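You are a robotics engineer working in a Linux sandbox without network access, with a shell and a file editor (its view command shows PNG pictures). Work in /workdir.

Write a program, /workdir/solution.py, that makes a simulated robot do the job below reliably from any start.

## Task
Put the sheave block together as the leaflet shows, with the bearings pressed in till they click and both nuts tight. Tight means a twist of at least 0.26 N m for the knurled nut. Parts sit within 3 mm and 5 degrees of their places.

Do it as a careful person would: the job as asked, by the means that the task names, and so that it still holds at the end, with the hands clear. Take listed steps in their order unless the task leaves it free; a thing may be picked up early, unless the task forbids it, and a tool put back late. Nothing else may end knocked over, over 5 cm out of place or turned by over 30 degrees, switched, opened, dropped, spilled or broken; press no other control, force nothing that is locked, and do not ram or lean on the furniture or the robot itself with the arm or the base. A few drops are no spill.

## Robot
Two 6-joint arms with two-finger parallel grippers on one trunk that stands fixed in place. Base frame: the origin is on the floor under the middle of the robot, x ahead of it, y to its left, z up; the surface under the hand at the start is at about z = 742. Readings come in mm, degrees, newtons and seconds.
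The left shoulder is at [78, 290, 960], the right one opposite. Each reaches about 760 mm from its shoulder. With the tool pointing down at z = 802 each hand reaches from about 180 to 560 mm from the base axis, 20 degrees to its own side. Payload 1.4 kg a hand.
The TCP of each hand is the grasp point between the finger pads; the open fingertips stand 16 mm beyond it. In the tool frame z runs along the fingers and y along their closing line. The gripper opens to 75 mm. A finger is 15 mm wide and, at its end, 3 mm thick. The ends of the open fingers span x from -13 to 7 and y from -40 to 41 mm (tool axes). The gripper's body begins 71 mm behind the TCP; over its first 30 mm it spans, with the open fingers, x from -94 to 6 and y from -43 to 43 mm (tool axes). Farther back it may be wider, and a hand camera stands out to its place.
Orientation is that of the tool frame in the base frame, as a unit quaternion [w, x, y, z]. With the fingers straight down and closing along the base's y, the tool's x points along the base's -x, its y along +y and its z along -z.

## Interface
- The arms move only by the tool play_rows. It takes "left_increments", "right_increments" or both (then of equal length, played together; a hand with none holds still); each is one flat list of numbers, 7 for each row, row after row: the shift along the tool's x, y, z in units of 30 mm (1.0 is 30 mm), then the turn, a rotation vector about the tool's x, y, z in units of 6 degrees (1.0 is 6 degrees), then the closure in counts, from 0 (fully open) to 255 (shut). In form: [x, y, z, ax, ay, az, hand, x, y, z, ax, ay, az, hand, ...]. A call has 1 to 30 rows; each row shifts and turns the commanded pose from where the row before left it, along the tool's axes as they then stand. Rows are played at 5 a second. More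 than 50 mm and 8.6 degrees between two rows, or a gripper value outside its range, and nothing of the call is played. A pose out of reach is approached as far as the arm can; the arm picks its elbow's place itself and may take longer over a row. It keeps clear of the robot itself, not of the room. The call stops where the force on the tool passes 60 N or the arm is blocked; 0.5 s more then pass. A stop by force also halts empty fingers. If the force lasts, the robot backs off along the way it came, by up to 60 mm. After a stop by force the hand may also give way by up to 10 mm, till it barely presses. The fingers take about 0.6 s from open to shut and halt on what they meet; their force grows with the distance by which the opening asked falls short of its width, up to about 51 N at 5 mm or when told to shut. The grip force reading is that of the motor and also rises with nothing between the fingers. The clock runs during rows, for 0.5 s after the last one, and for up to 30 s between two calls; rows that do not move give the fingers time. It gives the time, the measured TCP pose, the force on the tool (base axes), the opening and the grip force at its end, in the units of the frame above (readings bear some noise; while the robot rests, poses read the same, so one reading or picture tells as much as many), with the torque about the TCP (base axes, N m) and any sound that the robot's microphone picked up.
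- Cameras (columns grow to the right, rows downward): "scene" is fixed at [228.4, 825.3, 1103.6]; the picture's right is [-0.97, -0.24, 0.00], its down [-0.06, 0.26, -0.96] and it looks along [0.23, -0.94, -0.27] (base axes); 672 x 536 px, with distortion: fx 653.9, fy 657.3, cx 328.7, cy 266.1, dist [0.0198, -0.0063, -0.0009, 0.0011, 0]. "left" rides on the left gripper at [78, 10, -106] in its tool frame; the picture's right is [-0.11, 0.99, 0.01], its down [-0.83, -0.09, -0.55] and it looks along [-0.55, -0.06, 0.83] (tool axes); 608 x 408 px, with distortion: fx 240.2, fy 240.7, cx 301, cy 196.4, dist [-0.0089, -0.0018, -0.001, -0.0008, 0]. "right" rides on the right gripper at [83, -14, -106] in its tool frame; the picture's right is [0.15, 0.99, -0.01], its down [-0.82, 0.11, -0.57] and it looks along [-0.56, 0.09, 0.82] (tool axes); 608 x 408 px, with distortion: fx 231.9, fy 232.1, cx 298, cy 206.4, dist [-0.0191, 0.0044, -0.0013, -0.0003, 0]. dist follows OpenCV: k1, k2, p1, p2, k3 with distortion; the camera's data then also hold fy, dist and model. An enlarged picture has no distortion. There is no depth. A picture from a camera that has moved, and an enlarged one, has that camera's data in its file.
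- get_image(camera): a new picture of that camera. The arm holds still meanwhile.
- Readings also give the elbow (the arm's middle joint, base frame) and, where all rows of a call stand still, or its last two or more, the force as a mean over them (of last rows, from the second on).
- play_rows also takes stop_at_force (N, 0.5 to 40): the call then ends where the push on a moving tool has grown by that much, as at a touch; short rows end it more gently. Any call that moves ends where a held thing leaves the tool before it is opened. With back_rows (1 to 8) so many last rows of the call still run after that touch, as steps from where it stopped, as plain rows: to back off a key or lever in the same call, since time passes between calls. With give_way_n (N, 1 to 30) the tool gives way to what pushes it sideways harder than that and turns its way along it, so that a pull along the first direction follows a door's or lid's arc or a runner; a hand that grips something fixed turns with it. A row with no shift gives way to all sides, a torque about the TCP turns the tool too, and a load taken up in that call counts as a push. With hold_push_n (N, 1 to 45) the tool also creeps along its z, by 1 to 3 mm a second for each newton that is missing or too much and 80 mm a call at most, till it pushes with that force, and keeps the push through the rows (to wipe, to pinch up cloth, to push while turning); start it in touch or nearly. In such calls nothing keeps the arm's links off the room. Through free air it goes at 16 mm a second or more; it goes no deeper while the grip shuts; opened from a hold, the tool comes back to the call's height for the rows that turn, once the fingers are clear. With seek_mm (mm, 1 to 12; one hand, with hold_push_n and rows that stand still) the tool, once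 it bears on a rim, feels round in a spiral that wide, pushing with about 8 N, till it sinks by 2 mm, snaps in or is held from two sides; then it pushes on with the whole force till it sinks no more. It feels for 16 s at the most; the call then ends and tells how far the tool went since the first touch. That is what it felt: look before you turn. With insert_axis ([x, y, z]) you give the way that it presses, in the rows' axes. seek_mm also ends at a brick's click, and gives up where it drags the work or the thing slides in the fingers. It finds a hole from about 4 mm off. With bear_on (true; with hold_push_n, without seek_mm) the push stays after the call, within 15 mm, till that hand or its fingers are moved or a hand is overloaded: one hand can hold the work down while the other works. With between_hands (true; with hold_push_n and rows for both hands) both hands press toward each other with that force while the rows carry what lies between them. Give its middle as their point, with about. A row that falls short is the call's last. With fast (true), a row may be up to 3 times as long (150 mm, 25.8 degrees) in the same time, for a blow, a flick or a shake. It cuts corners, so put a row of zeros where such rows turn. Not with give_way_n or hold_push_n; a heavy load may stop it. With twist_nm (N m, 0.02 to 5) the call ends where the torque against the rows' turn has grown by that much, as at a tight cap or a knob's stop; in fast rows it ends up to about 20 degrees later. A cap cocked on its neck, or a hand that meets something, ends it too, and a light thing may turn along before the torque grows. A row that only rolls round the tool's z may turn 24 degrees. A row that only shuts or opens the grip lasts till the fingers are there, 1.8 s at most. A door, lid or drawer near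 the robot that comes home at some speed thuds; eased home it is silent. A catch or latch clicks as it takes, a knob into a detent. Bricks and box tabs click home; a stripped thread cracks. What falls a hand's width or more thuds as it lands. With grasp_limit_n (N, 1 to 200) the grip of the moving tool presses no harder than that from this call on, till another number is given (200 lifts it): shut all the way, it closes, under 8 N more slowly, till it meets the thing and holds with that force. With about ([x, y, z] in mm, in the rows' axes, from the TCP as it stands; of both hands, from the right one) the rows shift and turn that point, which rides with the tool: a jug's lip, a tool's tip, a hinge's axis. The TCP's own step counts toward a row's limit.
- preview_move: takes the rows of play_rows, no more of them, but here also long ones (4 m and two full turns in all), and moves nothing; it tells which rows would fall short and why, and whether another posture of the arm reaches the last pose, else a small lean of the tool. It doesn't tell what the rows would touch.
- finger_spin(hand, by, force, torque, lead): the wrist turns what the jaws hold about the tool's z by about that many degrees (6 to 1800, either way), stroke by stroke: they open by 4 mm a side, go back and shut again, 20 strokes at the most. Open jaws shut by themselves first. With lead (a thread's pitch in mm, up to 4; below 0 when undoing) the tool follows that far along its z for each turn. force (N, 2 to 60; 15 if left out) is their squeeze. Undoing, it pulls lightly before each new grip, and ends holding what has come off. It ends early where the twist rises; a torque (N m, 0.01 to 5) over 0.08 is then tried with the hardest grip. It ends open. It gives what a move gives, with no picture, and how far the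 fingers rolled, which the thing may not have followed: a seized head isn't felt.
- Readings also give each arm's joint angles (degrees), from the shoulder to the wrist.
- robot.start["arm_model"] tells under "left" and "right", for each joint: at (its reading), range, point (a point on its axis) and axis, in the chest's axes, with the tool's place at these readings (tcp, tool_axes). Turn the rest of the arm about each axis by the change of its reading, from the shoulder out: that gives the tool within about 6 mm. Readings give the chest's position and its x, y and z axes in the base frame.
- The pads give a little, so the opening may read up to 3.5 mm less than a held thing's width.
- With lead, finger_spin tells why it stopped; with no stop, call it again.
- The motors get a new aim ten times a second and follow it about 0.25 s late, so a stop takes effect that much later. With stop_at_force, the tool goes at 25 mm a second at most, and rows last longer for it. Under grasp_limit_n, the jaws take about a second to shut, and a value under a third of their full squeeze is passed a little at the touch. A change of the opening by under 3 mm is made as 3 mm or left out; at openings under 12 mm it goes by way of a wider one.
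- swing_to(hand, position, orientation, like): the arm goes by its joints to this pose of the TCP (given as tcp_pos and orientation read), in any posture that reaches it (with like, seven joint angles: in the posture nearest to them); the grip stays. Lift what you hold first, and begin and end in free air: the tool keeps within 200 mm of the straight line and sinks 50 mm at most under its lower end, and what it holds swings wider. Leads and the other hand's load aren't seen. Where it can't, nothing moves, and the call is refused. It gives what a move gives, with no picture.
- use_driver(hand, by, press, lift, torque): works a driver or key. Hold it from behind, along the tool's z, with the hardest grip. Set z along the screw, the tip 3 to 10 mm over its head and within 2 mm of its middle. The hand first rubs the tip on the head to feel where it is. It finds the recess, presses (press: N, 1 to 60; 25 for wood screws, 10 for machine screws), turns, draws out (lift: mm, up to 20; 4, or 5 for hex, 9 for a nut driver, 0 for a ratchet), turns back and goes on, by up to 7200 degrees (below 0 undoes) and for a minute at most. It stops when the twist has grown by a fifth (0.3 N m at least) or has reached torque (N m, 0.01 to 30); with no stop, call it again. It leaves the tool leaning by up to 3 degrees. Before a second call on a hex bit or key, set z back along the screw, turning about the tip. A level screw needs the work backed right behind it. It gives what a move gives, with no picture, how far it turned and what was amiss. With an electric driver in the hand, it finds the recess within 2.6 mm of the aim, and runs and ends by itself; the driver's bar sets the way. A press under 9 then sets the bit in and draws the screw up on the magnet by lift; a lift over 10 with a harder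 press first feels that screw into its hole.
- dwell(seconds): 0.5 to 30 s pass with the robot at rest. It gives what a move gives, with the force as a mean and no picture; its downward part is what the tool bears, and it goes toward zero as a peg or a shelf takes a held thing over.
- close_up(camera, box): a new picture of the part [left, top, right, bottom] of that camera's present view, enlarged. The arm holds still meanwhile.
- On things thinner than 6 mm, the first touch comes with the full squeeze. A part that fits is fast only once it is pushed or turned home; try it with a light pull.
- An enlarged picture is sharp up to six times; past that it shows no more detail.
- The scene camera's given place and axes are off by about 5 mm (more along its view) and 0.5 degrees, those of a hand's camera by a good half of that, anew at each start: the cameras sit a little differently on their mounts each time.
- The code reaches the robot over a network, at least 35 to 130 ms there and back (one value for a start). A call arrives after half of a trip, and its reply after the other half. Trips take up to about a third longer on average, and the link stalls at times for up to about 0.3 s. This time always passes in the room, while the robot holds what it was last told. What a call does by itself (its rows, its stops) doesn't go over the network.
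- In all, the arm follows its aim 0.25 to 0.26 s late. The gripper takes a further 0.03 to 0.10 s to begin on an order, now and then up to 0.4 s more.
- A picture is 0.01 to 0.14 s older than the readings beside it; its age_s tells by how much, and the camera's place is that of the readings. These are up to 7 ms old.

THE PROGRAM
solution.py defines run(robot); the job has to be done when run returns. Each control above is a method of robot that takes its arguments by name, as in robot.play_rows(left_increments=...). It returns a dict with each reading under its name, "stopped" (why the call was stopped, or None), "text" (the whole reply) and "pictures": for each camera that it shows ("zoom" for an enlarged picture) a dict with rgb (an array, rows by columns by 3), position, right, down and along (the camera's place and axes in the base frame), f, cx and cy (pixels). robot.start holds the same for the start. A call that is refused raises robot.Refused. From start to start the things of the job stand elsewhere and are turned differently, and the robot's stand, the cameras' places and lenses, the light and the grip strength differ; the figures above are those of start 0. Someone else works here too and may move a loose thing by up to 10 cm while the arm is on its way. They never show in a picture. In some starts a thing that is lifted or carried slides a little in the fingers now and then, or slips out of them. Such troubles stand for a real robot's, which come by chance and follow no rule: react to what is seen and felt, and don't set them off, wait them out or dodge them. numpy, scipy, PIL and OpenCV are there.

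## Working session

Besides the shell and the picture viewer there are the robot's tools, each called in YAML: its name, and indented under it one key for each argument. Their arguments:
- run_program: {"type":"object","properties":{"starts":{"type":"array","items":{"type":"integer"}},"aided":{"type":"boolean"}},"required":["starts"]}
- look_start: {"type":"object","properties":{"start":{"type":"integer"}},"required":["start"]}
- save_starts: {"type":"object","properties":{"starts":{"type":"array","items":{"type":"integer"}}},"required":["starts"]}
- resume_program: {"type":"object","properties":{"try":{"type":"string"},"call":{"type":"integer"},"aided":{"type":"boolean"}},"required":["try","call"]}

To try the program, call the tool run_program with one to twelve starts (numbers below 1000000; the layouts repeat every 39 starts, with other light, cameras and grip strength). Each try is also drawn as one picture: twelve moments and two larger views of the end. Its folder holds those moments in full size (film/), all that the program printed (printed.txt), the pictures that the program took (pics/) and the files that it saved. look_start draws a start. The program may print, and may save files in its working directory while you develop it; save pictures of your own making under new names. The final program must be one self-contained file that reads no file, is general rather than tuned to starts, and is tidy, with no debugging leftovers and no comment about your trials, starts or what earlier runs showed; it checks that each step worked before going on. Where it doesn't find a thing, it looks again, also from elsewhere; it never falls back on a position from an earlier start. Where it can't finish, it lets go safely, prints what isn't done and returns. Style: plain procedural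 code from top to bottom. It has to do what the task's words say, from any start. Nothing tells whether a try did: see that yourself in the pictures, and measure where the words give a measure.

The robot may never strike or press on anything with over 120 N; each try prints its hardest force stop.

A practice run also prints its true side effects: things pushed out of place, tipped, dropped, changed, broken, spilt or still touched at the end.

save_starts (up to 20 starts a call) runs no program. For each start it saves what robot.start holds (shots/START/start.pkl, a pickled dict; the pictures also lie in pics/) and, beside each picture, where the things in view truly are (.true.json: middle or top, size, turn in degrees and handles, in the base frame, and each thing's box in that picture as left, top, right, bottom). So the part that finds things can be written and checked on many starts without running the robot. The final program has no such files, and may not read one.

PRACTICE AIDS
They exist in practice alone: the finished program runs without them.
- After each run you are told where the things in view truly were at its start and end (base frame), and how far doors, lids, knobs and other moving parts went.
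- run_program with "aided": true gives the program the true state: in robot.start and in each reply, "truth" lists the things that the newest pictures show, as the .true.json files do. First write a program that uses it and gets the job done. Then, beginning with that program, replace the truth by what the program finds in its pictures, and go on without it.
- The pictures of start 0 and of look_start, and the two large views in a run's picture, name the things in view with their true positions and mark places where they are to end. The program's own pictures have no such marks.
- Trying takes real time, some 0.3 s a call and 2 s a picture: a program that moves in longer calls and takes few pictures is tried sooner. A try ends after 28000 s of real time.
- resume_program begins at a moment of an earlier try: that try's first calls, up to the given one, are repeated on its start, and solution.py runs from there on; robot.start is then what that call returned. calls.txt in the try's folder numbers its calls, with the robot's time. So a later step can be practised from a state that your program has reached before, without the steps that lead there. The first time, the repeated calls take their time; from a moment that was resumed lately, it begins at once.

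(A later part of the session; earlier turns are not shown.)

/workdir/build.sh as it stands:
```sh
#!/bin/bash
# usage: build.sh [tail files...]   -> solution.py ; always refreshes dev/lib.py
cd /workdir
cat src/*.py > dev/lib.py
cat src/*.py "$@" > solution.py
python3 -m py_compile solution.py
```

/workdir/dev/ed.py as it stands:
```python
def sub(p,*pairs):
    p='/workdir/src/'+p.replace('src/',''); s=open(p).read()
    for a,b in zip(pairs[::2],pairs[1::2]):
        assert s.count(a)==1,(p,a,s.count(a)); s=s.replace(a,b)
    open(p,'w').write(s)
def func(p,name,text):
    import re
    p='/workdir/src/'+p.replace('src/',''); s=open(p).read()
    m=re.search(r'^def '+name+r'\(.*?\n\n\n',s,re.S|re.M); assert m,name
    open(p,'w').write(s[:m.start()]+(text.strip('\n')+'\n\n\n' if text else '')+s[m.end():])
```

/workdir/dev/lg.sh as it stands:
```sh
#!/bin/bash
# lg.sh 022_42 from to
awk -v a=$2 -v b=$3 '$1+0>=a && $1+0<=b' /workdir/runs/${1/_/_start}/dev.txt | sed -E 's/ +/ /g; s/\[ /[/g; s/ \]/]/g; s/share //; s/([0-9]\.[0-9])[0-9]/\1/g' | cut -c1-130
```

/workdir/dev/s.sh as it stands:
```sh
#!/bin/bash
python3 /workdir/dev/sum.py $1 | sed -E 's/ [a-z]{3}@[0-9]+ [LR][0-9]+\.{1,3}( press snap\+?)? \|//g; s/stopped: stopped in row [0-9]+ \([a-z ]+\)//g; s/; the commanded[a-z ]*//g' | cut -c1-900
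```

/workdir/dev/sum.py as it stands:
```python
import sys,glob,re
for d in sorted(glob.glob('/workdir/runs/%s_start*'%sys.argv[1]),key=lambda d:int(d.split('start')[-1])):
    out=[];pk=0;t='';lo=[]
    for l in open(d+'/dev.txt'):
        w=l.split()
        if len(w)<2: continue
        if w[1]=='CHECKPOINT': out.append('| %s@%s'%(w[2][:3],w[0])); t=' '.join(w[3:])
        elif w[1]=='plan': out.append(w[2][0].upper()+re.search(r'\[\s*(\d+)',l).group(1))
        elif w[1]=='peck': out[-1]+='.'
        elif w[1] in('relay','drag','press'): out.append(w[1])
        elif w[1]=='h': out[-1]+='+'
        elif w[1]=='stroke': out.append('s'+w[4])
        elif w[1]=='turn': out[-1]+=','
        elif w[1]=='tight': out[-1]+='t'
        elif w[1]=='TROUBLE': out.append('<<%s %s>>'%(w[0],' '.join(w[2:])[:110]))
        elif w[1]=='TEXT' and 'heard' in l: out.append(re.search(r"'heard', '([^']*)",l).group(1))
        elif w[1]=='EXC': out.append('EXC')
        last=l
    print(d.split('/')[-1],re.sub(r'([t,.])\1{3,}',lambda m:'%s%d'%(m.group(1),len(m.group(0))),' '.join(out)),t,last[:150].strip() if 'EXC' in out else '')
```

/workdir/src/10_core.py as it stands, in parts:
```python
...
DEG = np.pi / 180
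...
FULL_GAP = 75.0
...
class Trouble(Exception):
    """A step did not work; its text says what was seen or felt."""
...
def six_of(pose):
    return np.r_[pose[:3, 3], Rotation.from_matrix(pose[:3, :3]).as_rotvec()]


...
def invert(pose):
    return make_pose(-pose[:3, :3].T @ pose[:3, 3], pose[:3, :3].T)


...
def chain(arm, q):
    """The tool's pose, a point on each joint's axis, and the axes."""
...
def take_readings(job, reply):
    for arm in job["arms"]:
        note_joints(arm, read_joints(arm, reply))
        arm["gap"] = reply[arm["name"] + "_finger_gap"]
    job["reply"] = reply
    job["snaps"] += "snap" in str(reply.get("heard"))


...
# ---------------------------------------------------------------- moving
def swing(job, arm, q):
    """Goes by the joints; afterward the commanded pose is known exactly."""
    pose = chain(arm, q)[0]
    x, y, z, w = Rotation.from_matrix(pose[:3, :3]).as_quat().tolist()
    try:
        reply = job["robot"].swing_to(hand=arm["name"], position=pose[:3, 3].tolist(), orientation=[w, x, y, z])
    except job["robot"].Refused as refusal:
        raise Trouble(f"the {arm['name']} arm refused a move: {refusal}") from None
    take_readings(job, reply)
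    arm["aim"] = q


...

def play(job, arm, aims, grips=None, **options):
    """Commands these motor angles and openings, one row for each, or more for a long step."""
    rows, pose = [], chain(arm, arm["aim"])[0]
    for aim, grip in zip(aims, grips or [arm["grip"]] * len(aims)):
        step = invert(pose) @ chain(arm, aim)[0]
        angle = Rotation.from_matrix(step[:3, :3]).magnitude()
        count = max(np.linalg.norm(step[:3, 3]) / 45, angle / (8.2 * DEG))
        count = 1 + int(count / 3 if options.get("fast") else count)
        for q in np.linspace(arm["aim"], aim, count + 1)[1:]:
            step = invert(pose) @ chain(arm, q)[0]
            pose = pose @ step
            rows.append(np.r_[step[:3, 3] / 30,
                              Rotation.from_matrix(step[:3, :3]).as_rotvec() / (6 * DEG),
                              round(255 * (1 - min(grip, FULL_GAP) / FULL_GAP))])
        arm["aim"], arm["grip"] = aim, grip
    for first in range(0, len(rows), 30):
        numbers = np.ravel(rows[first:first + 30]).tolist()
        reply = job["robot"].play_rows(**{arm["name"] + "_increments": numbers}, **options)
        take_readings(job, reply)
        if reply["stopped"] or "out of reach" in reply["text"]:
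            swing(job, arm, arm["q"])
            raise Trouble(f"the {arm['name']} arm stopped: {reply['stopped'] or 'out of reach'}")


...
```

run_program:
  starts: [260,261,262,264,265,266,267,268]

```text
start 260: the program ran to its end; ended at 1611 s after 1334 calls; force stops 0; side effects: none; picture: runs/038_start260/film.png
truly, at the start (base frame, mm): pulley wall plate middle [506.0, 14.0, 780.0], turned -91.0 degrees; cover plate middle [336.0, 9.0, 757.0], turned 70.0 degrees; steel pillar middle [457.0, 326.0, 766.0], turned -7.0 degrees; brass spacer middle [353.0, 207.0, 748.0], turned 10.0 degrees; brass spacer middle [442.0, 220.0, 748.0], turned -34.0 degrees; pulley sheave middle [504.0, -267.0, 752.0], turned 163.0 degrees; keeper roller middle [575.0, 109.0, 766.0], turned 168.0 degrees; thick washer middle [520.0, 348.0, 761.0], turned -98.0 degrees; brass spacer middle [400.0, -171.0, 748.0], turned -29.0 degrees; brass spacer middle [567.0, 180.0, 748.0], turned 33.0 degrees; pulley sheave middle [402.0, -287.0, 752.0], turned 21.0 degrees; keeper roller middle [488.0, 186.0, 766.0], turned 94.0 degrees; thick washer middle [507.0, 287.0, 761.0], turned 88.0 degrees; flanged bearing middle [452.0, 392.0, 751.0], turned -172.0 degrees; knurled nut middle [470.0, 442.0, 750.0], turned -154.0 degrees; flanged bearing middle [297.0, -314.0, 751.0], turned -106.0 degrees
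truly, at the end (base frame, mm): pulley wall plate middle [505.0, 15.0, 780.0], turned -92.0 degrees; cover plate middle [505.0, 15.0, 797.0], turned 88.0 degrees; steel pillar middle [505.0, 14.0, 772.0], turned -46.0 degrees; brass spacer middle [503.0, -39.0, 789.0], turned -21.0 degrees; brass spacer middle [506.0, 69.0, 754.0], turned -40.0 degrees; pulley sheave middle [507.0, 68.0, 768.0], turned -153.0 degrees; keeper roller middle [502.0, -79.0, 772.0], turned 157.0 degrees; thick washer middle [504.0, -39.0, 800.0], turned -123.0 degrees; brass spacer middle [503.0, -39.0, 754.0], turned -1.0 degrees; brass spacer middle [506.0, 69.0, 789.0], turned 9.0 degrees; pulley sheave middle [504.0, -39.0, 768.0], turned 69.0 degrees; keeper roller middle [507.0, 109.0, 772.0], turned 87.0 degrees; thick washer middle [506.0, 69.0, 800.0], turned 71.0 degrees; flanged bearing middle [507.0, 68.0, 776.0], turned 147.0 degrees; knurled nut middle [506.0, 69.0, 809.0], turned 78.0 degrees; flanged bearing middle [504.0, -39.0, 776.0], turned -166.0 degrees
The sheave block is together: both bearings clicked and both nuts are tight.

start 261: the program ran to its end; ended at 1449 s after 1256 calls; force stops 0; side effects: none; picture: runs/038_start261/film.png
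truly, at the start (base frame, mm): pulley wall plate middle [524.0, -14.0, 769.0], turned -88.0 degrees; cover plate middle [367.0, -8.0, 747.0], turned 94.0 degrees; steel pillar middle [335.0, 149.0, 755.0], turned 76.0 degrees; brass spacer middle [334.0, 198.0, 738.0], turned -33.0 degrees; brass spacer middle [453.0, 126.0, 738.0], turned 164.0 degrees; pulley sheave middle [424.0, -225.0, 742.0], turned 136.0 degrees; keeper roller middle [566.0, 405.0, 755.0], turned 76.0 degrees; thick washer middle [409.0, 312.0, 750.0], turned -101.0 degrees; brass spacer middle [478.0, 160.0, 738.0], turned -12.0 degrees; brass spacer middle [476.0, -422.0, 738.0], turned 124.0 degrees; pulley sheave middle [507.0, -247.0, 742.0], turned 120.0 degrees; keeper roller middle [494.0, 178.0, 755.0], turned 169.0 degrees; thick washer middle [406.0, 248.0, 750.0], turned -94.0 degrees; flanged bearing middle [515.0, -327.0, 741.0], turned -164.0 degrees; knurled nut middle [353.0, -164.0, 740.0], turned -144.0 degrees; flanged bearing middle [324.0, -253.0, 741.0], turned -179.0 degrees
truly, at the end (base frame, mm): pulley wall plate middle [524.0, -13.0, 769.0], turned -88.0 degrees; cover plate middle [524.0, -14.0, 786.0], turned 92.0 degrees; steel pillar middle [524.0, -13.0, 761.0], turned 54.0 degrees; brass spacer middle [522.0, 41.0, 779.0], turned -51.0 degrees; brass spacer middle [522.0, 41.0, 744.0], turned 155.0 degrees; pulley sheave middle [526.0, -67.0, 758.0], turned -179.0 degrees; keeper roller middle [527.0, -107.0, 761.0], turned 33.0 degrees; thick washer middle [523.0, 41.0, 789.0], turned -120.0 degrees; brass spacer middle [526.0, -68.0, 779.0], turned -51.0 degrees; pulley sheave middle [522.0, 40.0, 758.0], turned 161.0 degrees; keeper roller middle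 [521.0, 81.0, 761.0], turned 171.0 degrees; thick washer middle [527.0, -68.0, 790.0], turned -104.0 degrees; knurled nut middle [526.0, -67.0, 798.0], turned -149.0 degrees; flanged bearing middle [522.0, 40.0, 766.0], turned -141.0 degrees; knurled nut middle [522.0, 41.0, 798.0], turned 113.0 degrees; leaflet middle [459.0, 736.0, 865.0], turned 96.0 degrees
The sheave block is together: both bearings clicked and both nuts are tight.

start 262: the program ran to its end; ended at 1468 s after 1277 calls; force stops 0; side effects: none; picture: runs/038_start262/film.png
truly, at the start (base frame, mm): pulley wall plate middle [521.0, -47.0, 774.0], turned -88.0 degrees; cover plate middle [375.0, -17.0, 752.0], turned 90.0 degrees; steel pillar middle [501.0, 152.0, 761.0], turned 178.0 degrees; brass spacer middle [348.0, 156.0, 743.0], turned -90.0 degrees; brass spacer middle [313.0, -86.0, 743.0], turned 139.0 degrees; pulley sheave middle [536.0, -376.0, 747.0], turned 107.0 degrees; keeper roller middle [490.0, 187.0, 768.0], turned -162.0 degrees; thick washer middle [513.0, 283.0, 756.0], turned -97.0 degrees; brass spacer middle [357.0, -259.0, 743.0], turned 76.0 degrees; brass spacer middle [345.0, -174.0, 743.0], turned 34.0 degrees; pulley sheave middle [431.0, -127.0, 747.0], turned -74.0 degrees; keeper roller middle [401.0, 263.0, 760.0], turned -72.0 degrees; thick washer middle [506.0, 223.0, 756.0], turned -97.0 degrees; flanged bearing middle [432.0, -225.0, 746.0], turned 46.0 degrees; knurled nut middle [462.0, 98.0, 745.0], turned -105.0 degrees; flanged bearing middle [451.0, 156.0, 746.0], turned 16.0 degrees
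truly, at the end (base frame, mm): pulley wall plate middle [482.0, -46.0, 774.0], turned -89.0 degrees; cover plate middle [482.0, -46.0, 791.0], turned 91.0 degrees; steel pillar middle [482.0, -47.0, 767.0], turned 177.0 degrees; brass spacer middle [481.0, 8.0, 784.0], turned -100.0 degrees; brass spacer middle [481.0, 8.0, 749.0], turned -175.0 degrees; pulley sheave middle [482.0, -100.0, 763.0], turned 169.0 degrees; keeper roller middle [483.0, -140.0, 766.0], turned 171.0 degrees; thick washer middle [482.0, -100.0, 795.0], turned -119.0 degrees; brass spacer middle [482.0, -100.0, 784.0], turned 101.0 degrees; brass spacer middle [482.0, -100.0, 749.0], turned 22.0 degrees; pulley sheave middle [481.0, 8.0, 763.0], turned -78.0 degrees; keeper roller middle [480.0, 48.0, 766.0], turned -98.0 degrees; thick washer middle [481.0, 8.0, 795.0], turned -102.0 degrees; flanged bearing middle [482.0, -100.0, 771.0], turned 47.0 degrees; knurled nut middle [481.0, 8.0, 804.0], turned -83.0 degrees; flanged bearing middle [481.0, 8.0, 771.0], turned -17.0 degrees
While pressing a bearing in, the left arm stopped: stopped in row 12 (left hand): the arm was blocked; the commanded pose is now the measured one.
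The sheave block is together: both bearings clicked and both nuts are tight.

start 264: the program ran to its end; ended at 1423 s after 1266 calls; force stops 0; side effects: none; picture: runs/038_start264/film.png
truly, at the start (base frame, mm): pulley wall plate middle [507.0, -10.0, 778.0], turned -103.0 degrees; cover plate middle [347.0, 17.0, 755.0], turned 92.0 degrees; steel pillar middle [519.0, 130.0, 772.0], turned -113.0 degrees; brass spacer middle [412.0, 257.0, 746.0], turned -68.0 degrees; brass spacer middle [307.0, -108.0, 746.0], turned -171.0 degrees; pulley sheave middle [481.0, -271.0, 750.0], turned 131.0 degrees; keeper roller middle [531.0, 375.0, 764.0], turned 85.0 degrees; thick washer middle [498.0, 238.0, 759.0], turned -78.0 degrees; brass spacer middle [378.0, 331.0, 746.0], turned -14.0 degrees; brass spacer middle [444.0, 17.0, 746.0], turned 32.0 degrees; pulley sheave middle [350.0, -241.0, 750.0], turned -92.0 degrees; keeper roller middle [367.0, 255.0, 764.0], turned -108.0 degrees; thick washer middle [479.0, 182.0, 759.0], turned -103.0 degrees; flanged bearing middle [504.0, -185.0, 749.0], turned 81.0 degrees; knurled nut middle [324.0, -392.0, 748.0], turned -68.0 degrees; flanged bearing middle [378.0, -388.0, 749.0], turned -146.0 degrees
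truly, at the end (base frame, mm): pulley wall plate middle [503.0, -11.0, 778.0], turned -104.0 degrees; cover plate middle [503.0, -12.0, 795.0], turned 76.0 degrees; steel pillar middle [503.0, -11.0, 770.0], turned -127.0 degrees; brass spacer middle [516.0, 42.0, 788.0], turned -101.0 degrees; brass spacer middle [490.0, -63.0, 752.0], turned -180.0 degrees; keeper roller middle [480.0, -102.0, 770.0], turned 41.0 degrees; thick washer middle [515.0, 41.0, 798.0], turned -99.0 degrees; brass spacer middle [490.0, -64.0, 788.0], turned 60.0 degrees; pulley sheave middle [490.0, -64.0, 766.0], turned -65.0 degrees; keeper roller middle [526.0, 80.0, 770.0], turned -127.0 degrees; thick washer middle [490.0, -64.0, 798.0], turned -127.0 degrees; flanged bearing middle [516.0, 41.0, 775.0], turned 102.0 degrees; knurled nut middle [490.0, -64.0, 807.0], turned -1.0 degrees; flanged bearing middle [490.0, -64.0, 775.0], turned -100.0 degrees; knurled nut middle [516.0, 41.0, 807.0], turned -36.0 degrees; leaflet middle [462.0, 722.0, 874.0], turned 96.0 degrees
The sheave block is together: both bearings clicked and both nuts are tight.

start 265: the program ran to its end; ended at 1396 s after 1201 calls; force stops 0; side effects: none; picture: runs/038_start265/film.png
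truly, at the start (base frame, mm): pulley wall plate middle [517.0, -4.0, 769.0], turned 84.0 degrees; cover plate middle [404.0, 87.0, 747.0], turned -75.0 degrees; steel pillar middle [473.0, 159.0, 756.0], turned 72.0 degrees; brass spacer middle [323.0, 124.0, 738.0], turned -169.0 degrees; brass spacer middle [335.0, 201.0, 738.0], turned -126.0 degrees; pulley sheave middle [321.0, -222.0, 742.0], turned -137.0 degrees; keeper roller middle [404.0, 266.0, 755.0], turned 63.0 degrees; thick washer middle [493.0, 304.0, 750.0], turned -72.0 degrees; brass spacer middle [318.0, 247.0, 738.0], turned 142.0 degrees; brass spacer middle [434.0, -308.0, 738.0], turned 102.0 degrees; pulley sheave middle [327.0, -95.0, 742.0], turned 92.0 degrees; keeper roller middle [441.0, 256.0, 755.0], turned -104.0 degrees; thick washer middle [508.0, 247.0, 750.0], turned 82.0 degrees; flanged bearing middle [327.0, 43.0, 741.0], turned 139.0 degrees; knurled nut middle [515.0, -288.0, 740.0], turned 39.0 degrees; flanged bearing middle [365.0, -31.0, 741.0], turned -129.0 degrees
truly, at the end (base frame, mm): pulley wall plate middle [514.0, -2.0, 769.0], turned 84.0 degrees; cover plate middle [515.0, -3.0, 786.0], turned -96.0 degrees; steel pillar middle [514.0, -2.0, 762.0], turned 57.0 degrees; brass spacer middle [520.0, 52.0, 744.0], turned -154.0 degrees; brass spacer middle [508.0, -56.0, 779.0], turned -160.0 degrees; pulley sheave middle [520.0, 51.0, 758.0], turned -142.0 degrees; keeper roller middle [524.0, 91.0, 761.0], turned 44.0 degrees; thick washer middle [520.0, 51.0, 790.0], turned -81.0 degrees; brass spacer middle [520.0, 51.0, 779.0], turned 45.0 degrees; pulley sheave middle [508.0, -56.0, 758.0], turned 101.0 degrees; keeper roller middle [504.0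, -96.0, 761.0], turned -131.0 degrees; thick washer middle [509.0, -56.0, 790.0], turned 49.0 degrees; flanged bearing middle [520.0, 51.0, 766.0], turned 154.0 degrees; knurled nut middle [508.0, -56.0, 799.0], turned 65.0 degrees; flanged bearing middle [508.0, -56.0, 766.0], turned -144.0 degrees; knurled nut middle [520.0, 51.0, 799.0], turned 141.0 degrees
While pressing a bearing in, the right arm stopped: stopped in row 12 (right hand): the arm was blocked; the commanded pose is now the measured one.
The sheave block is together: both bearings clicked and both nuts are tight.

start 266: the program ran to its end; ended at 1441 s after 1320 calls; force stops 0; side effects: none; picture: runs/038_start266/film.png
truly, at the start (base frame, mm): pulley wall plate middle [479.0, -75.0, 782.0], turned -92.0 degrees; cover plate middle [334.0, -74.0, 760.0], turned 94.0 degrees; steel pillar middle [431.0, 258.0, 768.0], turned -75.0 degrees; brass spacer middle [396.0, 147.0, 751.0], turned 82.0 degrees; brass spacer middle [343.0, 204.0, 751.0], turned 83.0 degrees; pulley sheave middle [336.0, -287.0, 755.0], turned 76.0 degrees; keeper roller middle [448.0, 147.0, 768.0], turned 18.0 degrees; thick washer middle [535.0, 224.0, 763.0], turned 81.0 degrees; brass spacer middle [565.0, -47.0, 751.0], turned 139.0 degrees; brass spacer middle [545.0, -181.0, 751.0], turned -91.0 degrees; pulley sheave middle [477.0, -453.0, 755.0], turned 32.0 degrees; keeper roller middle [445.0, 58.0, 768.0], turned -51.0 degrees; thick washer middle [513.0, 169.0, 763.0], turned -107.0 degrees; flanged bearing middle [398.0, -174.0, 754.0], turned -158.0 degrees; knurled nut middle [283.0, -351.0, 753.0], turned -23.0 degrees; flanged bearing middle [480.0, -231.0, 754.0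], turned 131.0 degrees
truly, at the end (base frame, mm): pulley wall plate middle [478.0, -75.0, 782.0], turned -93.0 degrees; cover plate middle [478.0, -75.0, 799.0], turned 87.0 degrees; steel pillar middle [478.0, -75.0, 774.0], turned -112.0 degrees; brass spacer middle [481.0, -21.0, 757.0], turned 53.0 degrees; brass spacer middle [482.0, -21.0, 792.0], turned 78.0 degrees; pulley sheave middle [476.0, -129.0, 771.0], turned 94.0 degrees; keeper roller middle [483.0, 19.0, 774.0], turned 5.0 degrees; thick washer middle [476.0, -129.0, 803.0], turned 63.0 degrees; brass spacer middle [475.0, -129.0, 792.0], turned 144.0 degrees; brass spacer middle [475.0, -129.0, 757.0], turned -101.0 degrees; pulley sheave middle [481.0, -21.0, 771.0], turned 107.0 degrees; keeper roller middle [473.0, -169.0, 774.0], turned -77.0 degrees; thick washer middle [481.0, -21.0, 803.0], turned -109.0 degrees; flanged bearing middle [476.0, -129.0, 779.0], turned -172.0 degrees; knurled nut middle [476.0, -129.0, 811.0], turned 48.0 degrees; flanged bearing middle [481.0, -21.0, 779.0], turned 145.0 degrees
The sheave block is together: both bearings clicked and both nuts are tight.

start 267: the program ran to its end; ended at 1423 s after 1241 calls; force stops 0; side effects: none; picture: runs/038_start267/film.png
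truly, at the start (base frame, mm): pulley wall plate middle [515.0, 37.0, 783.0], turned -108.0 degrees; cover plate middle [328.0, -20.0, 761.0], turned 73.0 degrees; steel pillar middle [546.0, 346.0, 778.0], turned 139.0 degrees; brass spacer middle [474.0, 406.0, 752.0], turned -50.0 degrees; brass spacer middle [427.0, 71.0, 752.0], turned 94.0 degrees; pulley sheave middle [393.0, -179.0, 756.0], turned 7.0 degrees; keeper roller middle [328.0, 111.0, 770.0], turned 3.0 degrees; thick washer middle [546.0, 313.0, 765.0], turned 71.0 degrees; brass spacer middle [484.0, -164.0, 752.0], turned -16.0 degrees; brass spacer middle [457.0, 205.0, 752.0], turned 63.0 degrees; pulley sheave middle [424.0, -295.0, 756.0], turned 88.0 degrees; keeper roller middle [410.0, 230.0, 770.0], turned -152.0 degrees; thick washer middle [534.0, 251.0, 765.0], turned -100.0 degrees; flanged bearing middle [348.0, 191.0, 755.0], turned -54.0 degrees; knurled nut middle [339.0, -235.0, 754.0], turned 177.0 degrees; flanged bearing middle [331.0, -333.0, 755.0], turned -174.0 degrees
truly, at the end (base frame, mm): pulley wall plate middle [511.0, 40.0, 783.0], turned -107.0 degrees; cover plate middle [511.0, 40.0, 800.0], turned 73.0 degrees; steel pillar middle [510.0, 40.0, 776.0], turned 105.0 degrees; brass spacer middle [527.0, 92.0, 758.0], turned -89.0 degrees; brass spacer middle [495.0, -11.0, 793.0], turned 73.0 degrees; pulley sheave middle [527.0, 92.0, 772.0], turned 89.0 degrees; keeper roller middle [483.0, -49.0, 776.0], turned -24.0 degrees; thick washer middle [495.0, -11.0, 804.0], turned 34.0 degrees; brass spacer middle [527.0, 92.0, 793.0], turned 44.0 degrees; pulley sheave middle [495.0, -11.0, 772.0], turned 121.0 degrees; keeper roller middle [539.0, 130.0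, 776.0], turned -160.0 degrees; thick washer middle [527.0, 92.0, 804.0], turned -118.0 degrees; flanged bearing middle [527.0, 92.0, 780.0], turned -57.0 degrees; knurled nut middle [495.0, -11.0, 813.0], turned -172.0 degrees; flanged bearing middle [495.0, -11.0, 780.0], turned -62.0 degrees; knurled nut middle [527.0, 92.0, 813.0], turned -42.0 degrees
The sheave block is together: both bearings clicked and both nuts are tight.

start 268: the program ran to its end; ended at 1630 s after 1401 calls; force stops 0; side effects: none; picture: runs/038_start268/film.png
truly, at the start (base frame, mm): pulley wall plate middle [487.0, -116.0, 775.0], turned -88.0 degrees; cover plate middle [388.0, -38.0, 753.0], turned -101.0 degrees; steel pillar middle [368.0, 108.0, 761.0], turned -171.0 degrees; brass spacer middle [314.0, 117.0, 744.0], turned -157.0 degrees; brass spacer middle [487.0, -317.0, 744.0], turned -22.0 degrees; pulley sheave middle [298.0, -369.0, 748.0], turned -21.0 degrees; keeper roller middle [552.0, -77.0, 761.0], turned -65.0 degrees; thick washer middle [439.0, 217.0, 756.0], turned -69.0 degrees; brass spacer middle [308.0, -41.0, 744.0], turned 125.0 degrees; brass spacer middle [490.0, 88.0, 744.0], turned 80.0 degrees; pulley sheave middle [483.0, -455.0, 748.0], turned 127.0 degrees; keeper roller middle [313.0, 161.0, 761.0], turned -34.0 degrees; thick washer middle [461.0, 159.0, 756.0], turned -61.0 degrees; flanged bearing middle [417.0, -416.0, 747.0], turned -101.0 degrees; knurled nut middle [438.0, -262.0, 746.0], turned -94.0 degrees; flanged bearing middle [301.0, 212.0, 747.0], turned -95.0 degrees
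truly, at the end (base frame, mm): pulley wall plate middle [487.0, -116.0, 775.0], turned -89.0 degrees; cover plate middle [487.0, -116.0, 792.0], turned -88.0 degrees; steel pillar middle [486.0, -117.0, 767.0], turned 159.0 degrees; brass spacer middle [488.0, -170.0, 785.0], turned 153.0 degrees; brass spacer middle [485.0, -62.0, 750.0], turned 19.0 degrees; pulley sheave middle [488.0, -170.0, 764.0], turned 102.0 degrees; keeper roller middle [484.0, -22.0, 767.0], turned -57.0 degrees; thick washer middle [485.0, -62.0, 796.0], turned -87.0 degrees; brass spacer middle [488.0, -170.0, 750.0], turned 87.0 degrees; brass spacer middle [486.0, -62.0, 785.0], turned 60.0 degrees; pulley sheave middle [485.0, -63.0, 764.0], turned -156.0 degrees; keeper roller middle [489.0, -210.0, 767.0], turned -87.0 degrees; thick washer middle [488.0, -171.0, 795.0], turned -105.0 degrees; flanged bearing middle [488.0, -170.0, 772.0], turned -65.0 degrees; knurled nut middle [485.0, -62.0, 804.0], turned -71.0 degrees; flanged bearing middle [485.0, -63.0, 772.0], turned -126.0 degrees
The sheave block is together: both bearings clicked and both nuts are tight.
```

```bash
cd /workdir && dev/s.sh 038
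```

```text
038_start260 | rol@443 L20.9 | nut@589 R20. s23,10t186 | nut@951 L36... s23,10t195 t=1168 real=1665 mb=349 cpu=101 
038_start261 | nut@488 R20. s19,13t180 | nut@864 L20. s21,11t201 t=1027 real=1539 mb=242 cpu=74 
038_start262 | bea@212 drag R14. press snap | nut@505 R14.. s23,11t176 | nut@872 L20. s21,15t185 t=1034 real=1409 mb=243 cpu=74 
038_start264 | nut@476 L20. s19,12t202 | nut@882 R20. s21,11t189 t=1019 real=1594 mb=243 cpu=70 
038_start265 | nut@474 R20.. s21,12t187 | nut@859 R31.. s19,13t149 t=1019 real=1507 mb=244 cpu=71 
038_start266 | pil@329 L31.7 | nut@491 L26. s21,11t213 | nut@915 R7.. s23,10t214 t=1030 real=1537 mb=243 cpu=72 
038_start267 | nut@565 R20. s19,16t139 | nut@917 L26. s19,13t133 t=1054 real=1399 mb=371 cpu=99 
038_start268 | bea@345 R26.4 press snap | nut@638 R14. s23,10t198 | nut@1021 R20. s23,10t193 t=1203 real=1789 mb=350 cpu=102 
```

```bash
cd /workdir && python3 - <<'E'
import sys; sys.path.insert(0,'dev')
from ed import *
sub('10_core.py','''def swing(job, arm, q):''','''def command(job, arm, control, **arguments):
    try:
        take_readings(job, getattr(job["robot"], control)(**arguments))
    except job["robot"].Refused as refusal:
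        raise Trouble(f"the {arm['name']} arm refused a move: {refusal}") from None
    return job["reply"]


def swing(job, arm, q):''','''    try:
        reply = job["robot"].swing_to(hand=arm["name"], position=pose[:3, 3].tolist(), orientation=[w, x, y, z])
    except job["robot"].Refused as refusal:
        raise Trouble(f"the {arm['name']} arm refused a move: {refusal}") from None
    take_readings(job, reply)
''','''    command(job, arm, "swing_to", hand=arm["name"], position=pose[:3, 3].tolist(), orientation=[w, x, y, z])
''')
func('10_core.py','play','''def play(job, arm, aims, grips=None, **options):
    """Commands these motor angles and openings, one row for each, or more for a long step."""
    rows, last, pose = [], arm["aim"], chain(arm, arm["aim"])[0]
    for aim, grip in zip(aims, grips or [arm["grip"]] * len(aims)):
        step = six_of(invert(pose) @ chain(arm, aim)[0])
        count = max(np.linalg.norm(step[:3]) / 45, np.linalg.norm(step[3:]) / (8.2 * DEG))
        for q in np.linspace(last, aim, 2 + int(count / 3 if options.get("fast") else count))[1:]:
            before, pose = pose, chain(arm, q)[0]
            row = six_of(invert(before) @ pose) / np.repeat([30, 6 * DEG], 3)
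            rows.append((np.r_[row, round(255 * (1 - min(grip, FULL_GAP) / FULL_GAP))], q, grip))
        last = aim
    for first in range(0, len(rows), 30):
        numbers, joints, gaps = zip(*rows[first:first + 30])
        reply = command(job, arm, "play_rows", **{arm["name"] + "_increments": np.ravel(numbers).tolist()}, **options)
        arm["aim"], arm["grip"] = joints[-1], gaps[-1]
        if reply["stopped"] or "out of reach" in reply["text"]:
            swing(job, arm, arm["q"])
            raise Trouble(f"the {arm['name']} arm stopped: {reply['stopped'] or 'out of reach'}")
''')
E
./build.sh dev/tail_log.py; dev/lg.sh 038_260 443 500 | grep -E "miss|peck|shut" | cut -c1-75
```

```text
451 shut 12.7 9.7
460 peck [-0.4 0.5 -3.4] [2.0 0.3 4.4]
462 miss [-1. 0. 0.] 0.0 [0.0 0.1 -3.4] [0.7 0.0 57.2]
464 peck [-0.5 -0.3 -3.2] [3.0 -0.5 6.3]
466 miss [1.2 0. 0.] 0.0 [-0.3 -0.1 -3.5] [0.3 -0.2 57.2]
468 peck [-0.0 0.1 -3.8] [2.9 -0.3 7.5]
470 miss [1.5 0. 0.] 0.0 [0.2 0.4 -3.6] [0.6 -0.1 57.2]
472 peck [1.0 -1.4 -3.3] [1.2 -1.4 6.8]
474 miss [-1.5 -0. 0.] 0.0 [1.0 -0.7 -3.5] [0.5 -0.0 57.2]
476 peck [-0.1 0.0 -3.3] [1.9 -0.9 6.7]
478 miss [-1.5 -0. 0.] 0.0 [0.2 0.6 -3.6] [0.3 -0.0 57.2]
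480 peck [-2.4 -0.9 -3.9] [1.8 -0.7 5.8]
482 miss [-1.2 -0. 0.] 0.0 [-2.3 -0.5 -3.6] [0.6 -0.1 57.2]
484 peck [-1.0 -0.0 -3.9] [2.1 -0.3 6.3]
486 miss [1.7 0. 0.] 0.0 [-0.9 0.2 -3.6] [0.4 0.0 57.2]
488 peck [0.6 -0.4 -3.6] [-1.1 -0.1 3.6]
490 miss [2. -0. 0.] 0.0 [0.9 0.0 -3.6] [0.4 -0.1 57.2]
492 peck [2.1 -0.1 -10.7] [2.4 -0.3 0.9]
```

run_program:
  starts: [234,235,236,237,269,270,271,272]

```text
start 234: the program ran to its end; ended at 1479 s after 1306 calls; force stops 0; side effects: none; picture: runs/039_start234/film.png
truly, at the start (base frame, mm): pulley wall plate middle [467.0, -6.0, 778.0], turned -85.0 degrees; cover plate middle [352.0, -48.0, 756.0], turned -97.0 degrees; steel pillar middle [366.0, 241.0, 765.0], turned -61.0 degrees; brass spacer middle [543.0, 3.0, 747.0], turned 37.0 degrees; brass spacer middle [378.0, 120.0, 747.0], turned -159.0 degrees; pulley sheave middle [282.0, -273.0, 751.0], turned 160.0 degrees; keeper roller middle [299.0, 81.0, 764.0], turned -18.0 degrees; thick washer middle [515.0, 295.0, 759.0], turned -133.0 degrees; brass spacer middle [405.0, -195.0, 747.0], turned 60.0 degrees; brass spacer middle [389.0, 190.0, 747.0], turned -15.0 degrees; pulley sheave middle [499.0, -243.0, 751.0], turned 178.0 degrees; keeper roller middle [441.0, 140.0, 764.0], turned 18.0 degrees; thick washer middle [500.0, 233.0, 759.0], turned -120.0 degrees; flanged bearing middle [370.0, -381.0, 750.0], turned 72.0 degrees; knurled nut middle [516.0, -169.0, 749.0], turned 35.0 degrees; flanged bearing middle [449.0, -333.0, 750.0], turned 56.0 degrees
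truly, at the end (base frame, mm): pulley wall plate middle [466.0, -4.0, 778.0], turned -86.0 degrees; cover plate middle [466.0, -3.0, 795.0], turned -85.0 degrees; steel pillar middle [466.0, -3.0, 771.0], turned -88.0 degrees; brass spacer middle [470.0, -58.0, 788.0], turned 60.0 degrees; brass spacer middle [462.0, 50.0, 753.0], turned -162.0 degrees; pulley sheave middle [462.0, 50.0, 767.0], turned -56.0 degrees; keeper roller middle [473.0, -97.0, 770.0], turned -51.0 degrees; thick washer middle [470.0, -57.0, 799.0], turned -154.0 degrees; brass spacer middle [461.0, 50.0, 788.0], turned -19.0 degrees; pulley sheave middle [470.0, -58.0, 767.0], turned -130.0 degrees; keeper roller middle [458.0, 90.0, 770.0], turned 12.0 degrees; thick washer middle [461.0, 50.0, 799.0], turned -115.0 degrees; flanged bearing middle [470.0, -58.0, 775.0], turned 129.0 degrees; knurled nut middle [470.0, -58.0, 808.0], turned 51.0 degrees; flanged bearing middle [462.0, 50.0, 775.0], turned 107.0 degrees; knurled nut middle [462.0, 50.0, 808.0], turned 26.0 degrees
The sheave block is together: both bearings clicked and both nuts are tight.

start 235: the program ran to its end; ended at 1761 s after 1710 calls; force stops 0; side effects: none; picture: runs/039_start235/film.png
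truly, at the start (base frame, mm): pulley wall plate middle [471.0, 54.0, 768.0], turned -92.0 degrees; cover plate middle [383.0, -41.0, 745.0], turned -89.0 degrees; steel pillar middle [556.0, 23.0, 754.0], turned 23.0 degrees; brass spacer middle [518.0, -138.0, 736.0], turned 149.0 degrees; brass spacer middle [410.0, -246.0, 736.0], turned -10.0 degrees; pulley sheave middle [327.0, -182.0, 740.0], turned -86.0 degrees; keeper roller middle [471.0, 356.0, 762.0], turned -97.0 degrees; thick washer middle [476.0, 314.0, 749.0], turned 82.0 degrees; brass spacer middle [363.0, 218.0, 736.0], turned 138.0 degrees; brass spacer middle [365.0, -354.0, 736.0], turned 11.0 degrees; pulley sheave middle [435.0, -182.0, 740.0], turned -167.0 degrees; keeper roller middle [339.0, 118.0, 754.0], turned -83.0 degrees; thick washer middle [487.0, 262.0, 749.0], turned -118.0 degrees; flanged bearing middle [391.0, 285.0, 739.0], turned -177.0 degrees; knurled nut middle [495.0, -243.0, 738.0], turned -82.0 degrees; flanged bearing middle [321.0, 282.0, 739.0], turned -92.0 degrees
truly, at the end (base frame, mm): pulley wall plate middle [470.0, 60.0, 768.0], turned -92.0 degrees; cover plate middle [470.0, 60.0, 785.0], turned -92.0 degrees; steel pillar middle [470.0, 60.0, 760.0], turned 32.0 degrees; brass spacer middle [469.0, 6.0, 742.0], turned 176.0 degrees; brass spacer middle [472.0, 114.0, 777.0], turned 13.0 degrees; pulley sheave middle [472.0, 114.0, 756.0], turned -77.0 degrees; keeper roller middle [473.0, 154.0, 760.0], turned -125.0 degrees; thick washer middle [469.0, 7.0, 788.0], turned 63.0 degrees; brass spacer middle [472.0, 114.0, 742.0], turned 140.0 degrees; brass spacer middle [468.0, 7.0, 777.0], turned 59.0 degrees; pulley sheave middle [469.0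, 7.0, 756.0], turned -129.0 degrees; keeper roller middle [467.0, -33.0, 760.0], turned -106.0 degrees; thick washer middle [472.0, 115.0, 788.0], turned -124.0 degrees; flanged bearing middle [469.0, 7.0, 764.0], turned 149.0 degrees; knurled nut middle [469.0, 6.0, 797.0], turned -52.0 degrees; flanged bearing middle [472.0, 114.0, 764.0], turned -77.0 degrees
The sheave block is together: both bearings clicked and both nuts are tight.

start 236: the program ran to its end; ended at 1771 s after 1539 calls; force stops 0; side effects: none; picture: runs/039_start236/film.png
truly, at the start (base frame, mm): pulley wall plate middle [453.0, 49.0, 783.0], turned -79.0 degrees; cover plate middle [316.0, 6.0, 761.0], turned 80.0 degrees; steel pillar middle [311.0, 236.0, 770.0], turned -112.0 degrees; brass spacer middle [458.0, -90.0, 752.0], turned -156.0 degrees; brass spacer middle [457.0, -344.0, 752.0], turned -19.0 degrees; pulley sheave middle [365.0, -166.0, 756.0], turned -112.0 degrees; keeper roller middle [358.0, 185.0, 769.0], turned 52.0 degrees; thick washer middle [463.0, 313.0, 765.0], turned 103.0 degrees; brass spacer middle [300.0, -307.0, 752.0], turned -151.0 degrees; brass spacer middle [265.0, -9.0, 752.0], turned 144.0 degrees; pulley sheave middle [433.0, -270.0, 756.0], turned 163.0 degrees; keeper roller middle [508.0, 350.0, 777.0], turned -131.0 degrees; thick washer middle [450.0, 255.0, 765.0], turned 91.0 degrees; flanged bearing middle [266.0, 123.0, 755.0], turned 12.0 degrees; knurled nut middle [369.0, 231.0, 754.0], turned -71.0 degrees; flanged bearing middle [467.0, -208.0, 755.0], turned 89.0 degrees
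truly, at the end (base frame, mm): pulley wall plate middle [450.0, 51.0, 783.0], turned -81.0 degrees; cover plate middle [450.0, 51.0, 800.0], turned 99.0 degrees; steel pillar middle [450.0, 51.0, 776.0], turned -101.0 degrees; brass spacer middle [441.0, 104.0, 793.0], turned -159.0 degrees; brass spacer middle [459.0, -2.0, 758.0], turned 3.0 degrees; pulley sheave middle [442.0, 104.0, 772.0], turned -104.0 degrees; keeper roller middle [466.0, -42.0, 775.0], turned 24.0 degrees; thick washer middle [441.0, 104.0, 804.0], turned 101.0 degrees; brass spacer middle [459.0, -2.0, 793.0], turned 160.0 degrees; brass spacer middle [441.0, 104.0, 758.0], turned -119.0 degrees; pulley sheave middle [459.0, -3.0, 772.0], turned -109.0 degrees; keeper roller middle [435.0, 143.0, 775.0], turned -162.0 degrees; thick washer middle [459.0, -3.0, 804.0], turned 91.0 degrees; flanged bearing middle [442.0, 104.0, 780.0], turned 24.0 degrees; knurled nut middle [441.0, 104.0, 813.0], turned -94.0 degrees; flanged bearing middle [459.0, -3.0, 780.0], turned 116.0 degrees
Attempt 1 at a sheave failed: the right arm stopped: stopped in row 5 (right hand): the held thing left the tool; the commanded pose is now the measured one.
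The sheave block is together: both bearings clicked and both nuts are tight.

start 237: the program ran to its end; ended at 1649 s after 1286 calls; force stops 0; side effects: none; picture: runs/039_start237/film.png
truly, at the start (base frame, mm): pulley wall plate middle [571.0, -38.0, 776.0], turned -84.0 degrees; cover plate middle [423.0, -19.0, 753.0], turned 101.0 degrees; steel pillar middle [400.0, 149.0, 762.0], turned 148.0 degrees; brass spacer middle [653.0, -330.0, 744.0], turned -84.0 degrees; brass spacer middle [566.0, -290.0, 744.0], turned 140.0 degrees; pulley sheave middle [619.0, -212.0, 748.0], turned -35.0 degrees; keeper roller middle [433.0, 378.0, 762.0], turned 67.0 degrees; thick washer middle [522.0, 302.0, 757.0], turned 72.0 degrees; brass spacer middle [545.0, 156.0, 744.0], turned 155.0 degrees; brass spacer middle [468.0, 91.0, 744.0], turned 139.0 degrees; pulley sheave middle [569.0, -385.0, 748.0], turned 25.0 degrees; keeper roller middle [617.0, 127.0, 762.0], turned -61.0 degrees; thick washer middle [510.0, 243.0, 757.0], turned 116.0 degrees; flanged bearing middle [470.0, -200.0, 747.0], turned -86.0 degrees; knurled nut middle [452.0, -272.0, 746.0], turned -132.0 degrees; flanged bearing middle [364.0, -23.0, 747.0], turned 126.0 degrees
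truly, at the end (base frame, mm): pulley wall plate middle [574.0, -38.0, 776.0], turned -83.0 degrees; cover plate middle [575.0, -38.0, 793.0], turned 97.0 degrees; steel pillar middle [574.0, -38.0, 768.0], turned 124.0 degrees; brass spacer middle [568.0, 15.0, 785.0], turned -54.0 degrees; pulley sheave middle [568.0, 16.0, 764.0], turned 15.0 degrees; keeper roller middle [563.0, 55.0, 768.0], turned 30.0 degrees; thick washer middle [580.0, -91.0, 796.0], turned 48.0 degrees; brass spacer middle [568.0, 15.0, 750.0], turned 162.0 degrees; brass spacer middle [580.0, -92.0, 750.0], turned 118.0 degrees; pulley sheave middle [581.0, -92.0, 764.0], turned 101.0 degrees; keeper roller middle [585.0, -131.0, 768.0], turned -115.0 degrees; thick washer middle [568.0, 16.0, 796.0], turned 104.0 degrees; knurled nut middle [580.0, -92.0, 805.0], turned -113.0 degrees; flanged bearing middle [568.0, 16.0, 772.0], turned 162.0 degrees; knurled nut middle [568.0, 16.0, 805.0], turned 148.0 degrees; leaflet middle [437.0, 716.0, 872.0], turned 91.0 degrees
Attempt 1 at a spacer failed: the spacer is not where it was.
While pressing a bearing in, the right arm stopped: stopped in row 12 (right hand): the arm was blocked; the commanded pose is now the measured one.
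The sheave block is together: both bearings clicked and both nuts are tight.

start 269: the program ran to its end; ended at 1518 s after 1335 calls; force stops 0; side effects: none; picture: runs/039_start269/film.png
truly, at the start (base frame, mm): pulley wall plate middle [502.0, 40.0, 783.0], turned -122.0 degrees; cover plate middle [357.0, 15.0, 761.0], turned 82.0 degrees; steel pillar middle [520.0, 429.0, 770.0], turned 179.0 degrees; brass spacer middle [300.0, 4.0, 752.0], turned -163.0 degrees; brass spacer middle [384.0, 192.0, 752.0], turned 31.0 degrees; pulley sheave middle [423.0, -106.0, 756.0], turned -16.0 degrees; keeper roller middle [295.0, 210.0, 769.0], turned 101.0 degrees; thick washer middle [509.0, 301.0, 765.0], turned -88.0 degrees; brass spacer middle [428.0, 98.0, 752.0], turned -17.0 degrees; brass spacer middle [379.0, -314.0, 752.0], turned -99.0 degrees; pulley sheave middle [393.0, -197.0, 756.0], turned 132.0 degrees; keeper roller middle [431.0, 156.0, 769.0], turned 137.0 degrees; thick washer middle [512.0, 244.0, 765.0], turned -66.0 degrees; flanged bearing middle [313.0, -120.0, 755.0], turned 119.0 degrees; knurled nut middle [418.0, 392.0, 754.0], turned -169.0 degrees; flanged bearing middle [509.0, -198.0, 755.0], turned 163.0 degrees
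truly, at the end (base frame, mm): pulley wall plate middle [501.0, 41.0, 783.0], turned -121.0 degrees; cover plate middle [502.0, 40.0, 800.0], turned 59.0 degrees; steel pillar middle [501.0, 41.0, 776.0], turned 129.0 degrees; brass spacer middle [474.0, -5.0, 793.0], turned 170.0 degrees; brass spacer middle [529.0, 87.0, 758.0], turned 26.0 degrees; pulley sheave middle [530.0, 87.0, 772.0], turned 38.0 degrees; keeper roller middle [452.0, -39.0, 775.0], turned 58.0 degrees; thick washer middle [473.0, -5.0, 804.0], turned -124.0 degrees; brass spacer middle [530.0, 87.0, 793.0], turned -10.0 degrees; brass spacer middle [473.0, -5.0, 758.0], turned -61.0 degrees; pulley sheave middle [474.0, -5.0, 772.0], turned 147.0 degrees; keeper roller middle [551.0, 121.0, 775.0], turned 135.0 degrees; thick washer middle [529.0, 86.0, 804.0], turned -89.0 degrees; flanged bearing middle [530.0, 87.0, 780.0], turned 170.0 degrees; knurled nut middle [473.0, -5.0, 813.0], turned 134.0 degrees; flanged bearing middle [474.0, -5.0, 780.0], turned -178.0 degrees
The sheave block is together: both bearings clicked and both nuts are tight.

start 270: the program ran to its end; ended at 1804 s after 1542 calls; force stops 0; side effects: none; picture: runs/039_start270/film.png
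truly, at the start (base frame, mm): pulley wall plate middle [469.0, -15.0, 783.0], turned -94.0 degrees; cover plate middle [375.0, 55.0, 760.0], turned -91.0 degrees; steel pillar middle [370.0, 235.0, 769.0], turned -32.0 degrees; brass spacer middle [327.0, 251.0, 751.0], turned -63.0 degrees; brass spacer middle [390.0, 317.0, 751.0], turned -93.0 degrees; pulley sheave middle [429.0, -182.0, 755.0], turned -120.0 degrees; keeper roller middle [300.0, 118.0, 769.0], turned -97.0 degrees; thick washer middle [478.0, 316.0, 764.0], turned 104.0 degrees; brass spacer middle [279.0, 179.0, 751.0], turned -167.0 degrees; brass spacer middle [293.0, 75.0, 751.0], turned 168.0 degrees; pulley sheave middle [328.0, -329.0, 755.0], turned 72.0 degrees; keeper roller middle [317.0, 197.0, 769.0], turned -166.0 degrees; thick washer middle [471.0, 254.0, 764.0], turned 107.0 degrees; flanged bearing middle [262.0, -349.0, 754.0], turned -154.0 degrees; knurled nut middle [465.0, -271.0, 753.0], turned -43.0 degrees; flanged bearing middle [282.0, -150.0, 754.0], turned -78.0 degrees
truly, at the end (base frame, mm): pulley wall plate middle [465.0, -15.0, 783.0], turned -96.0 degrees; cover plate middle [465.0, -14.0, 800.0], turned -96.0 degrees; steel pillar middle [464.0, -15.0, 775.0], turned -60.0 degrees; brass spacer middle [471.0, 39.0, 793.0], turned -76.0 degrees; brass spacer middle [470.0, 39.0, 757.0], turned -120.0 degrees; pulley sheave middle [471.0, 39.0, 771.0], turned -90.0 degrees; keeper roller middle [455.0, -108.0, 775.0], turned -137.0 degrees; thick washer middle [470.0, 39.0, 803.0], turned 89.0 degrees; brass spacer middle [459.0, -68.0, 793.0], turned 166.0 degrees; brass spacer middle [459.0, -68.0, 757.0], turned 138.0 degrees; pulley sheave middle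 [459.0, -68.0, 771.0], turned 107.0 degrees; keeper roller middle [475.0, 79.0, 775.0], turned -141.0 degrees; thick washer middle [459.0, -68.0, 803.0], turned 89.0 degrees; flanged bearing middle [459.0, -68.0, 780.0], turned -66.0 degrees; knurled nut middle [459.0, -68.0, 812.0], turned -20.0 degrees; flanged bearing middle [471.0, 39.0, 780.0], turned -58.0 degrees
The sheave block is together: both bearings clicked and both nuts are tight.

start 271: the program ran to its end; ended at 1598 s after 1378 calls; force stops 0; side effects: none; picture: runs/039_start271/film.png
truly, at the start (base frame, mm): pulley wall plate middle [453.0, -71.0, 778.0], turned -94.0 degrees; cover plate middle [359.0, -64.0, 755.0], turned 81.0 degrees; steel pillar middle [368.0, 347.0, 764.0], turned 166.0 degrees; brass spacer middle [338.0, -249.0, 746.0], turned 19.0 degrees; brass spacer middle [279.0, -235.0, 746.0], turned -26.0 degrees; pulley sheave middle [425.0, 109.0, 750.0], turned -133.0 degrees; keeper roller middle [365.0, 113.0, 764.0], turned 73.0 degrees; thick washer middle [492.0, 290.0, 759.0], turned 106.0 degrees; brass spacer middle [448.0, -287.0, 746.0], turned -81.0 degrees; brass spacer middle [278.0, 200.0, 746.0], turned 133.0 degrees; pulley sheave middle [269.0, -176.0, 750.0], turned -161.0 degrees; keeper roller middle [546.0, 252.0, 772.0], turned 74.0 degrees; thick washer middle [485.0, 234.0, 759.0], turned -93.0 degrees; flanged bearing middle [259.0, -37.0, 749.0], turned 7.0 degrees; knurled nut middle [463.0, -375.0, 748.0], turned -176.0 degrees; flanged bearing middle [310.0, 141.0, 749.0], turned 111.0 degrees
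truly, at the end (base frame, mm): pulley wall plate middle [444.0, -68.0, 778.0], turned -95.0 degrees; cover plate middle [444.0, -68.0, 795.0], turned 85.0 degrees; steel pillar middle [444.0, -68.0, 770.0], turned 115.0 degrees; brass spacer middle [439.0, -122.0, 787.0], turned -65.0 degrees; pulley sheave middle [439.0, -122.0, 766.0], turned -116.0 degrees; keeper roller middle [436.0, -162.0, 770.0], turned 40.0 degrees; brass spacer middle [449.0, -14.0, 752.0], turned 99.0 degrees; pulley sheave middle [449.0, -14.0, 766.0], turned -144.0 degrees; keeper roller middle [453.0, 26.0, 770.0], turned 46.0 degrees; thick washer middle [439.0, -122.0, 798.0], turned -113.0 degrees; flanged bearing middle [439.0, -122.0, 774.0], turned -41.0 degrees; flanged bearing middle [449.0, -14.0, 774.0], turned 87.0 degrees; knurled nut middle [449.0, -14.0, 807.0], turned 23.0 degrees; leaflet middle [432.0, 725.0, 874.0], turned 86.0 degrees
While pressing a bearing in, the right arm stopped: stopped in row 12 (right hand): the arm was blocked; the commanded pose is now the measured one.
The sheave block is together: both bearings clicked and both nuts are tight.

start 272: the program ran to its end; ended at 1624 s after 1370 calls; force stops 0; side effects: none; picture: runs/039_start272/film.png
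truly, at the start (base frame, mm): pulley wall plate middle [559.0, -13.0, 775.0], turned -97.0 degrees; cover plate middle [455.0, -3.0, 753.0], turned 94.0 degrees; steel pillar middle [450.0, 213.0, 761.0], turned -106.0 degrees; brass spacer middle [554.0, 198.0, 744.0], turned 76.0 degrees; brass spacer middle [464.0, -169.0, 744.0], turned -86.0 degrees; pulley sheave middle [624.0, -165.0, 748.0], turned -73.0 degrees; keeper roller middle [557.0, 296.0, 769.0], turned 129.0 degrees; thick washer middle [542.0, 354.0, 756.0], turned -82.0 degrees; brass spacer middle [466.0, -226.0, 744.0], turned 165.0 degrees; brass spacer middle [625.0, 193.0, 744.0], turned 89.0 degrees; pulley sheave middle [654.0, -330.0, 748.0], turned -56.0 degrees; keeper roller middle [404.0, 139.0, 761.0], turned -89.0 degrees; thick washer middle [518.0, 303.0, 756.0], turned 98.0 degrees; flanged bearing middle [654.0, -27.0, 747.0], turned 151.0 degrees; knurled nut middle [654.0, 120.0, 746.0], turned -53.0 degrees; flanged bearing middle [526.0, -216.0, 747.0], turned -129.0 degrees
truly, at the end (base frame, mm): pulley wall plate middle [545.0, -25.0, 775.0], turned -97.0 degrees; cover plate middle [545.0, -25.0, 792.0], turned 83.0 degrees; steel pillar middle [545.0, -25.0, 767.0], turned -125.0 degrees; brass spacer middle [552.0, 29.0, 785.0], turned 131.0 degrees; brass spacer middle [539.0, -79.0, 785.0], turned -68.0 degrees; pulley sheave middle [539.0, -79.0, 764.0], turned -32.0 degrees; keeper roller middle [557.0, 68.0, 767.0], turned 107.0 degrees; thick washer middle [552.0, 29.0, 796.0], turned -115.0 degrees; brass spacer middle [552.0, 29.0, 750.0], turned 75.0 degrees; pulley sheave middle [552.0, 29.0, 764.0], turned 2.0 degrees; keeper roller middle [534.0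, -118.0, 767.0], turned -128.0 degrees; thick washer middle [539.0, -78.0, 796.0], turned 72.0 degrees; flanged bearing middle [552.0, 29.0, 772.0], turned 130.0 degrees; knurled nut middle [539.0, -79.0, 804.0], turned -74.0 degrees; flanged bearing middle [539.0, -79.0, 772.0], turned -128.0 degrees; knurled nut middle [552.0, 29.0, 804.0], turned 40.0 degrees
Attempt 1 at a spacer failed: the spacer is not where it was.
While pressing a bearing in, the right arm stopped: stopped in row 12 (right hand): the arm was blocked; the commanded pose is now the measured one.
While pressing a bearing in, the left arm stopped: stopped in row 12 (left hand): the arm was blocked; the commanded pose is now the measured one.
The sheave block is together: both bearings clicked and both nuts are tight.
```

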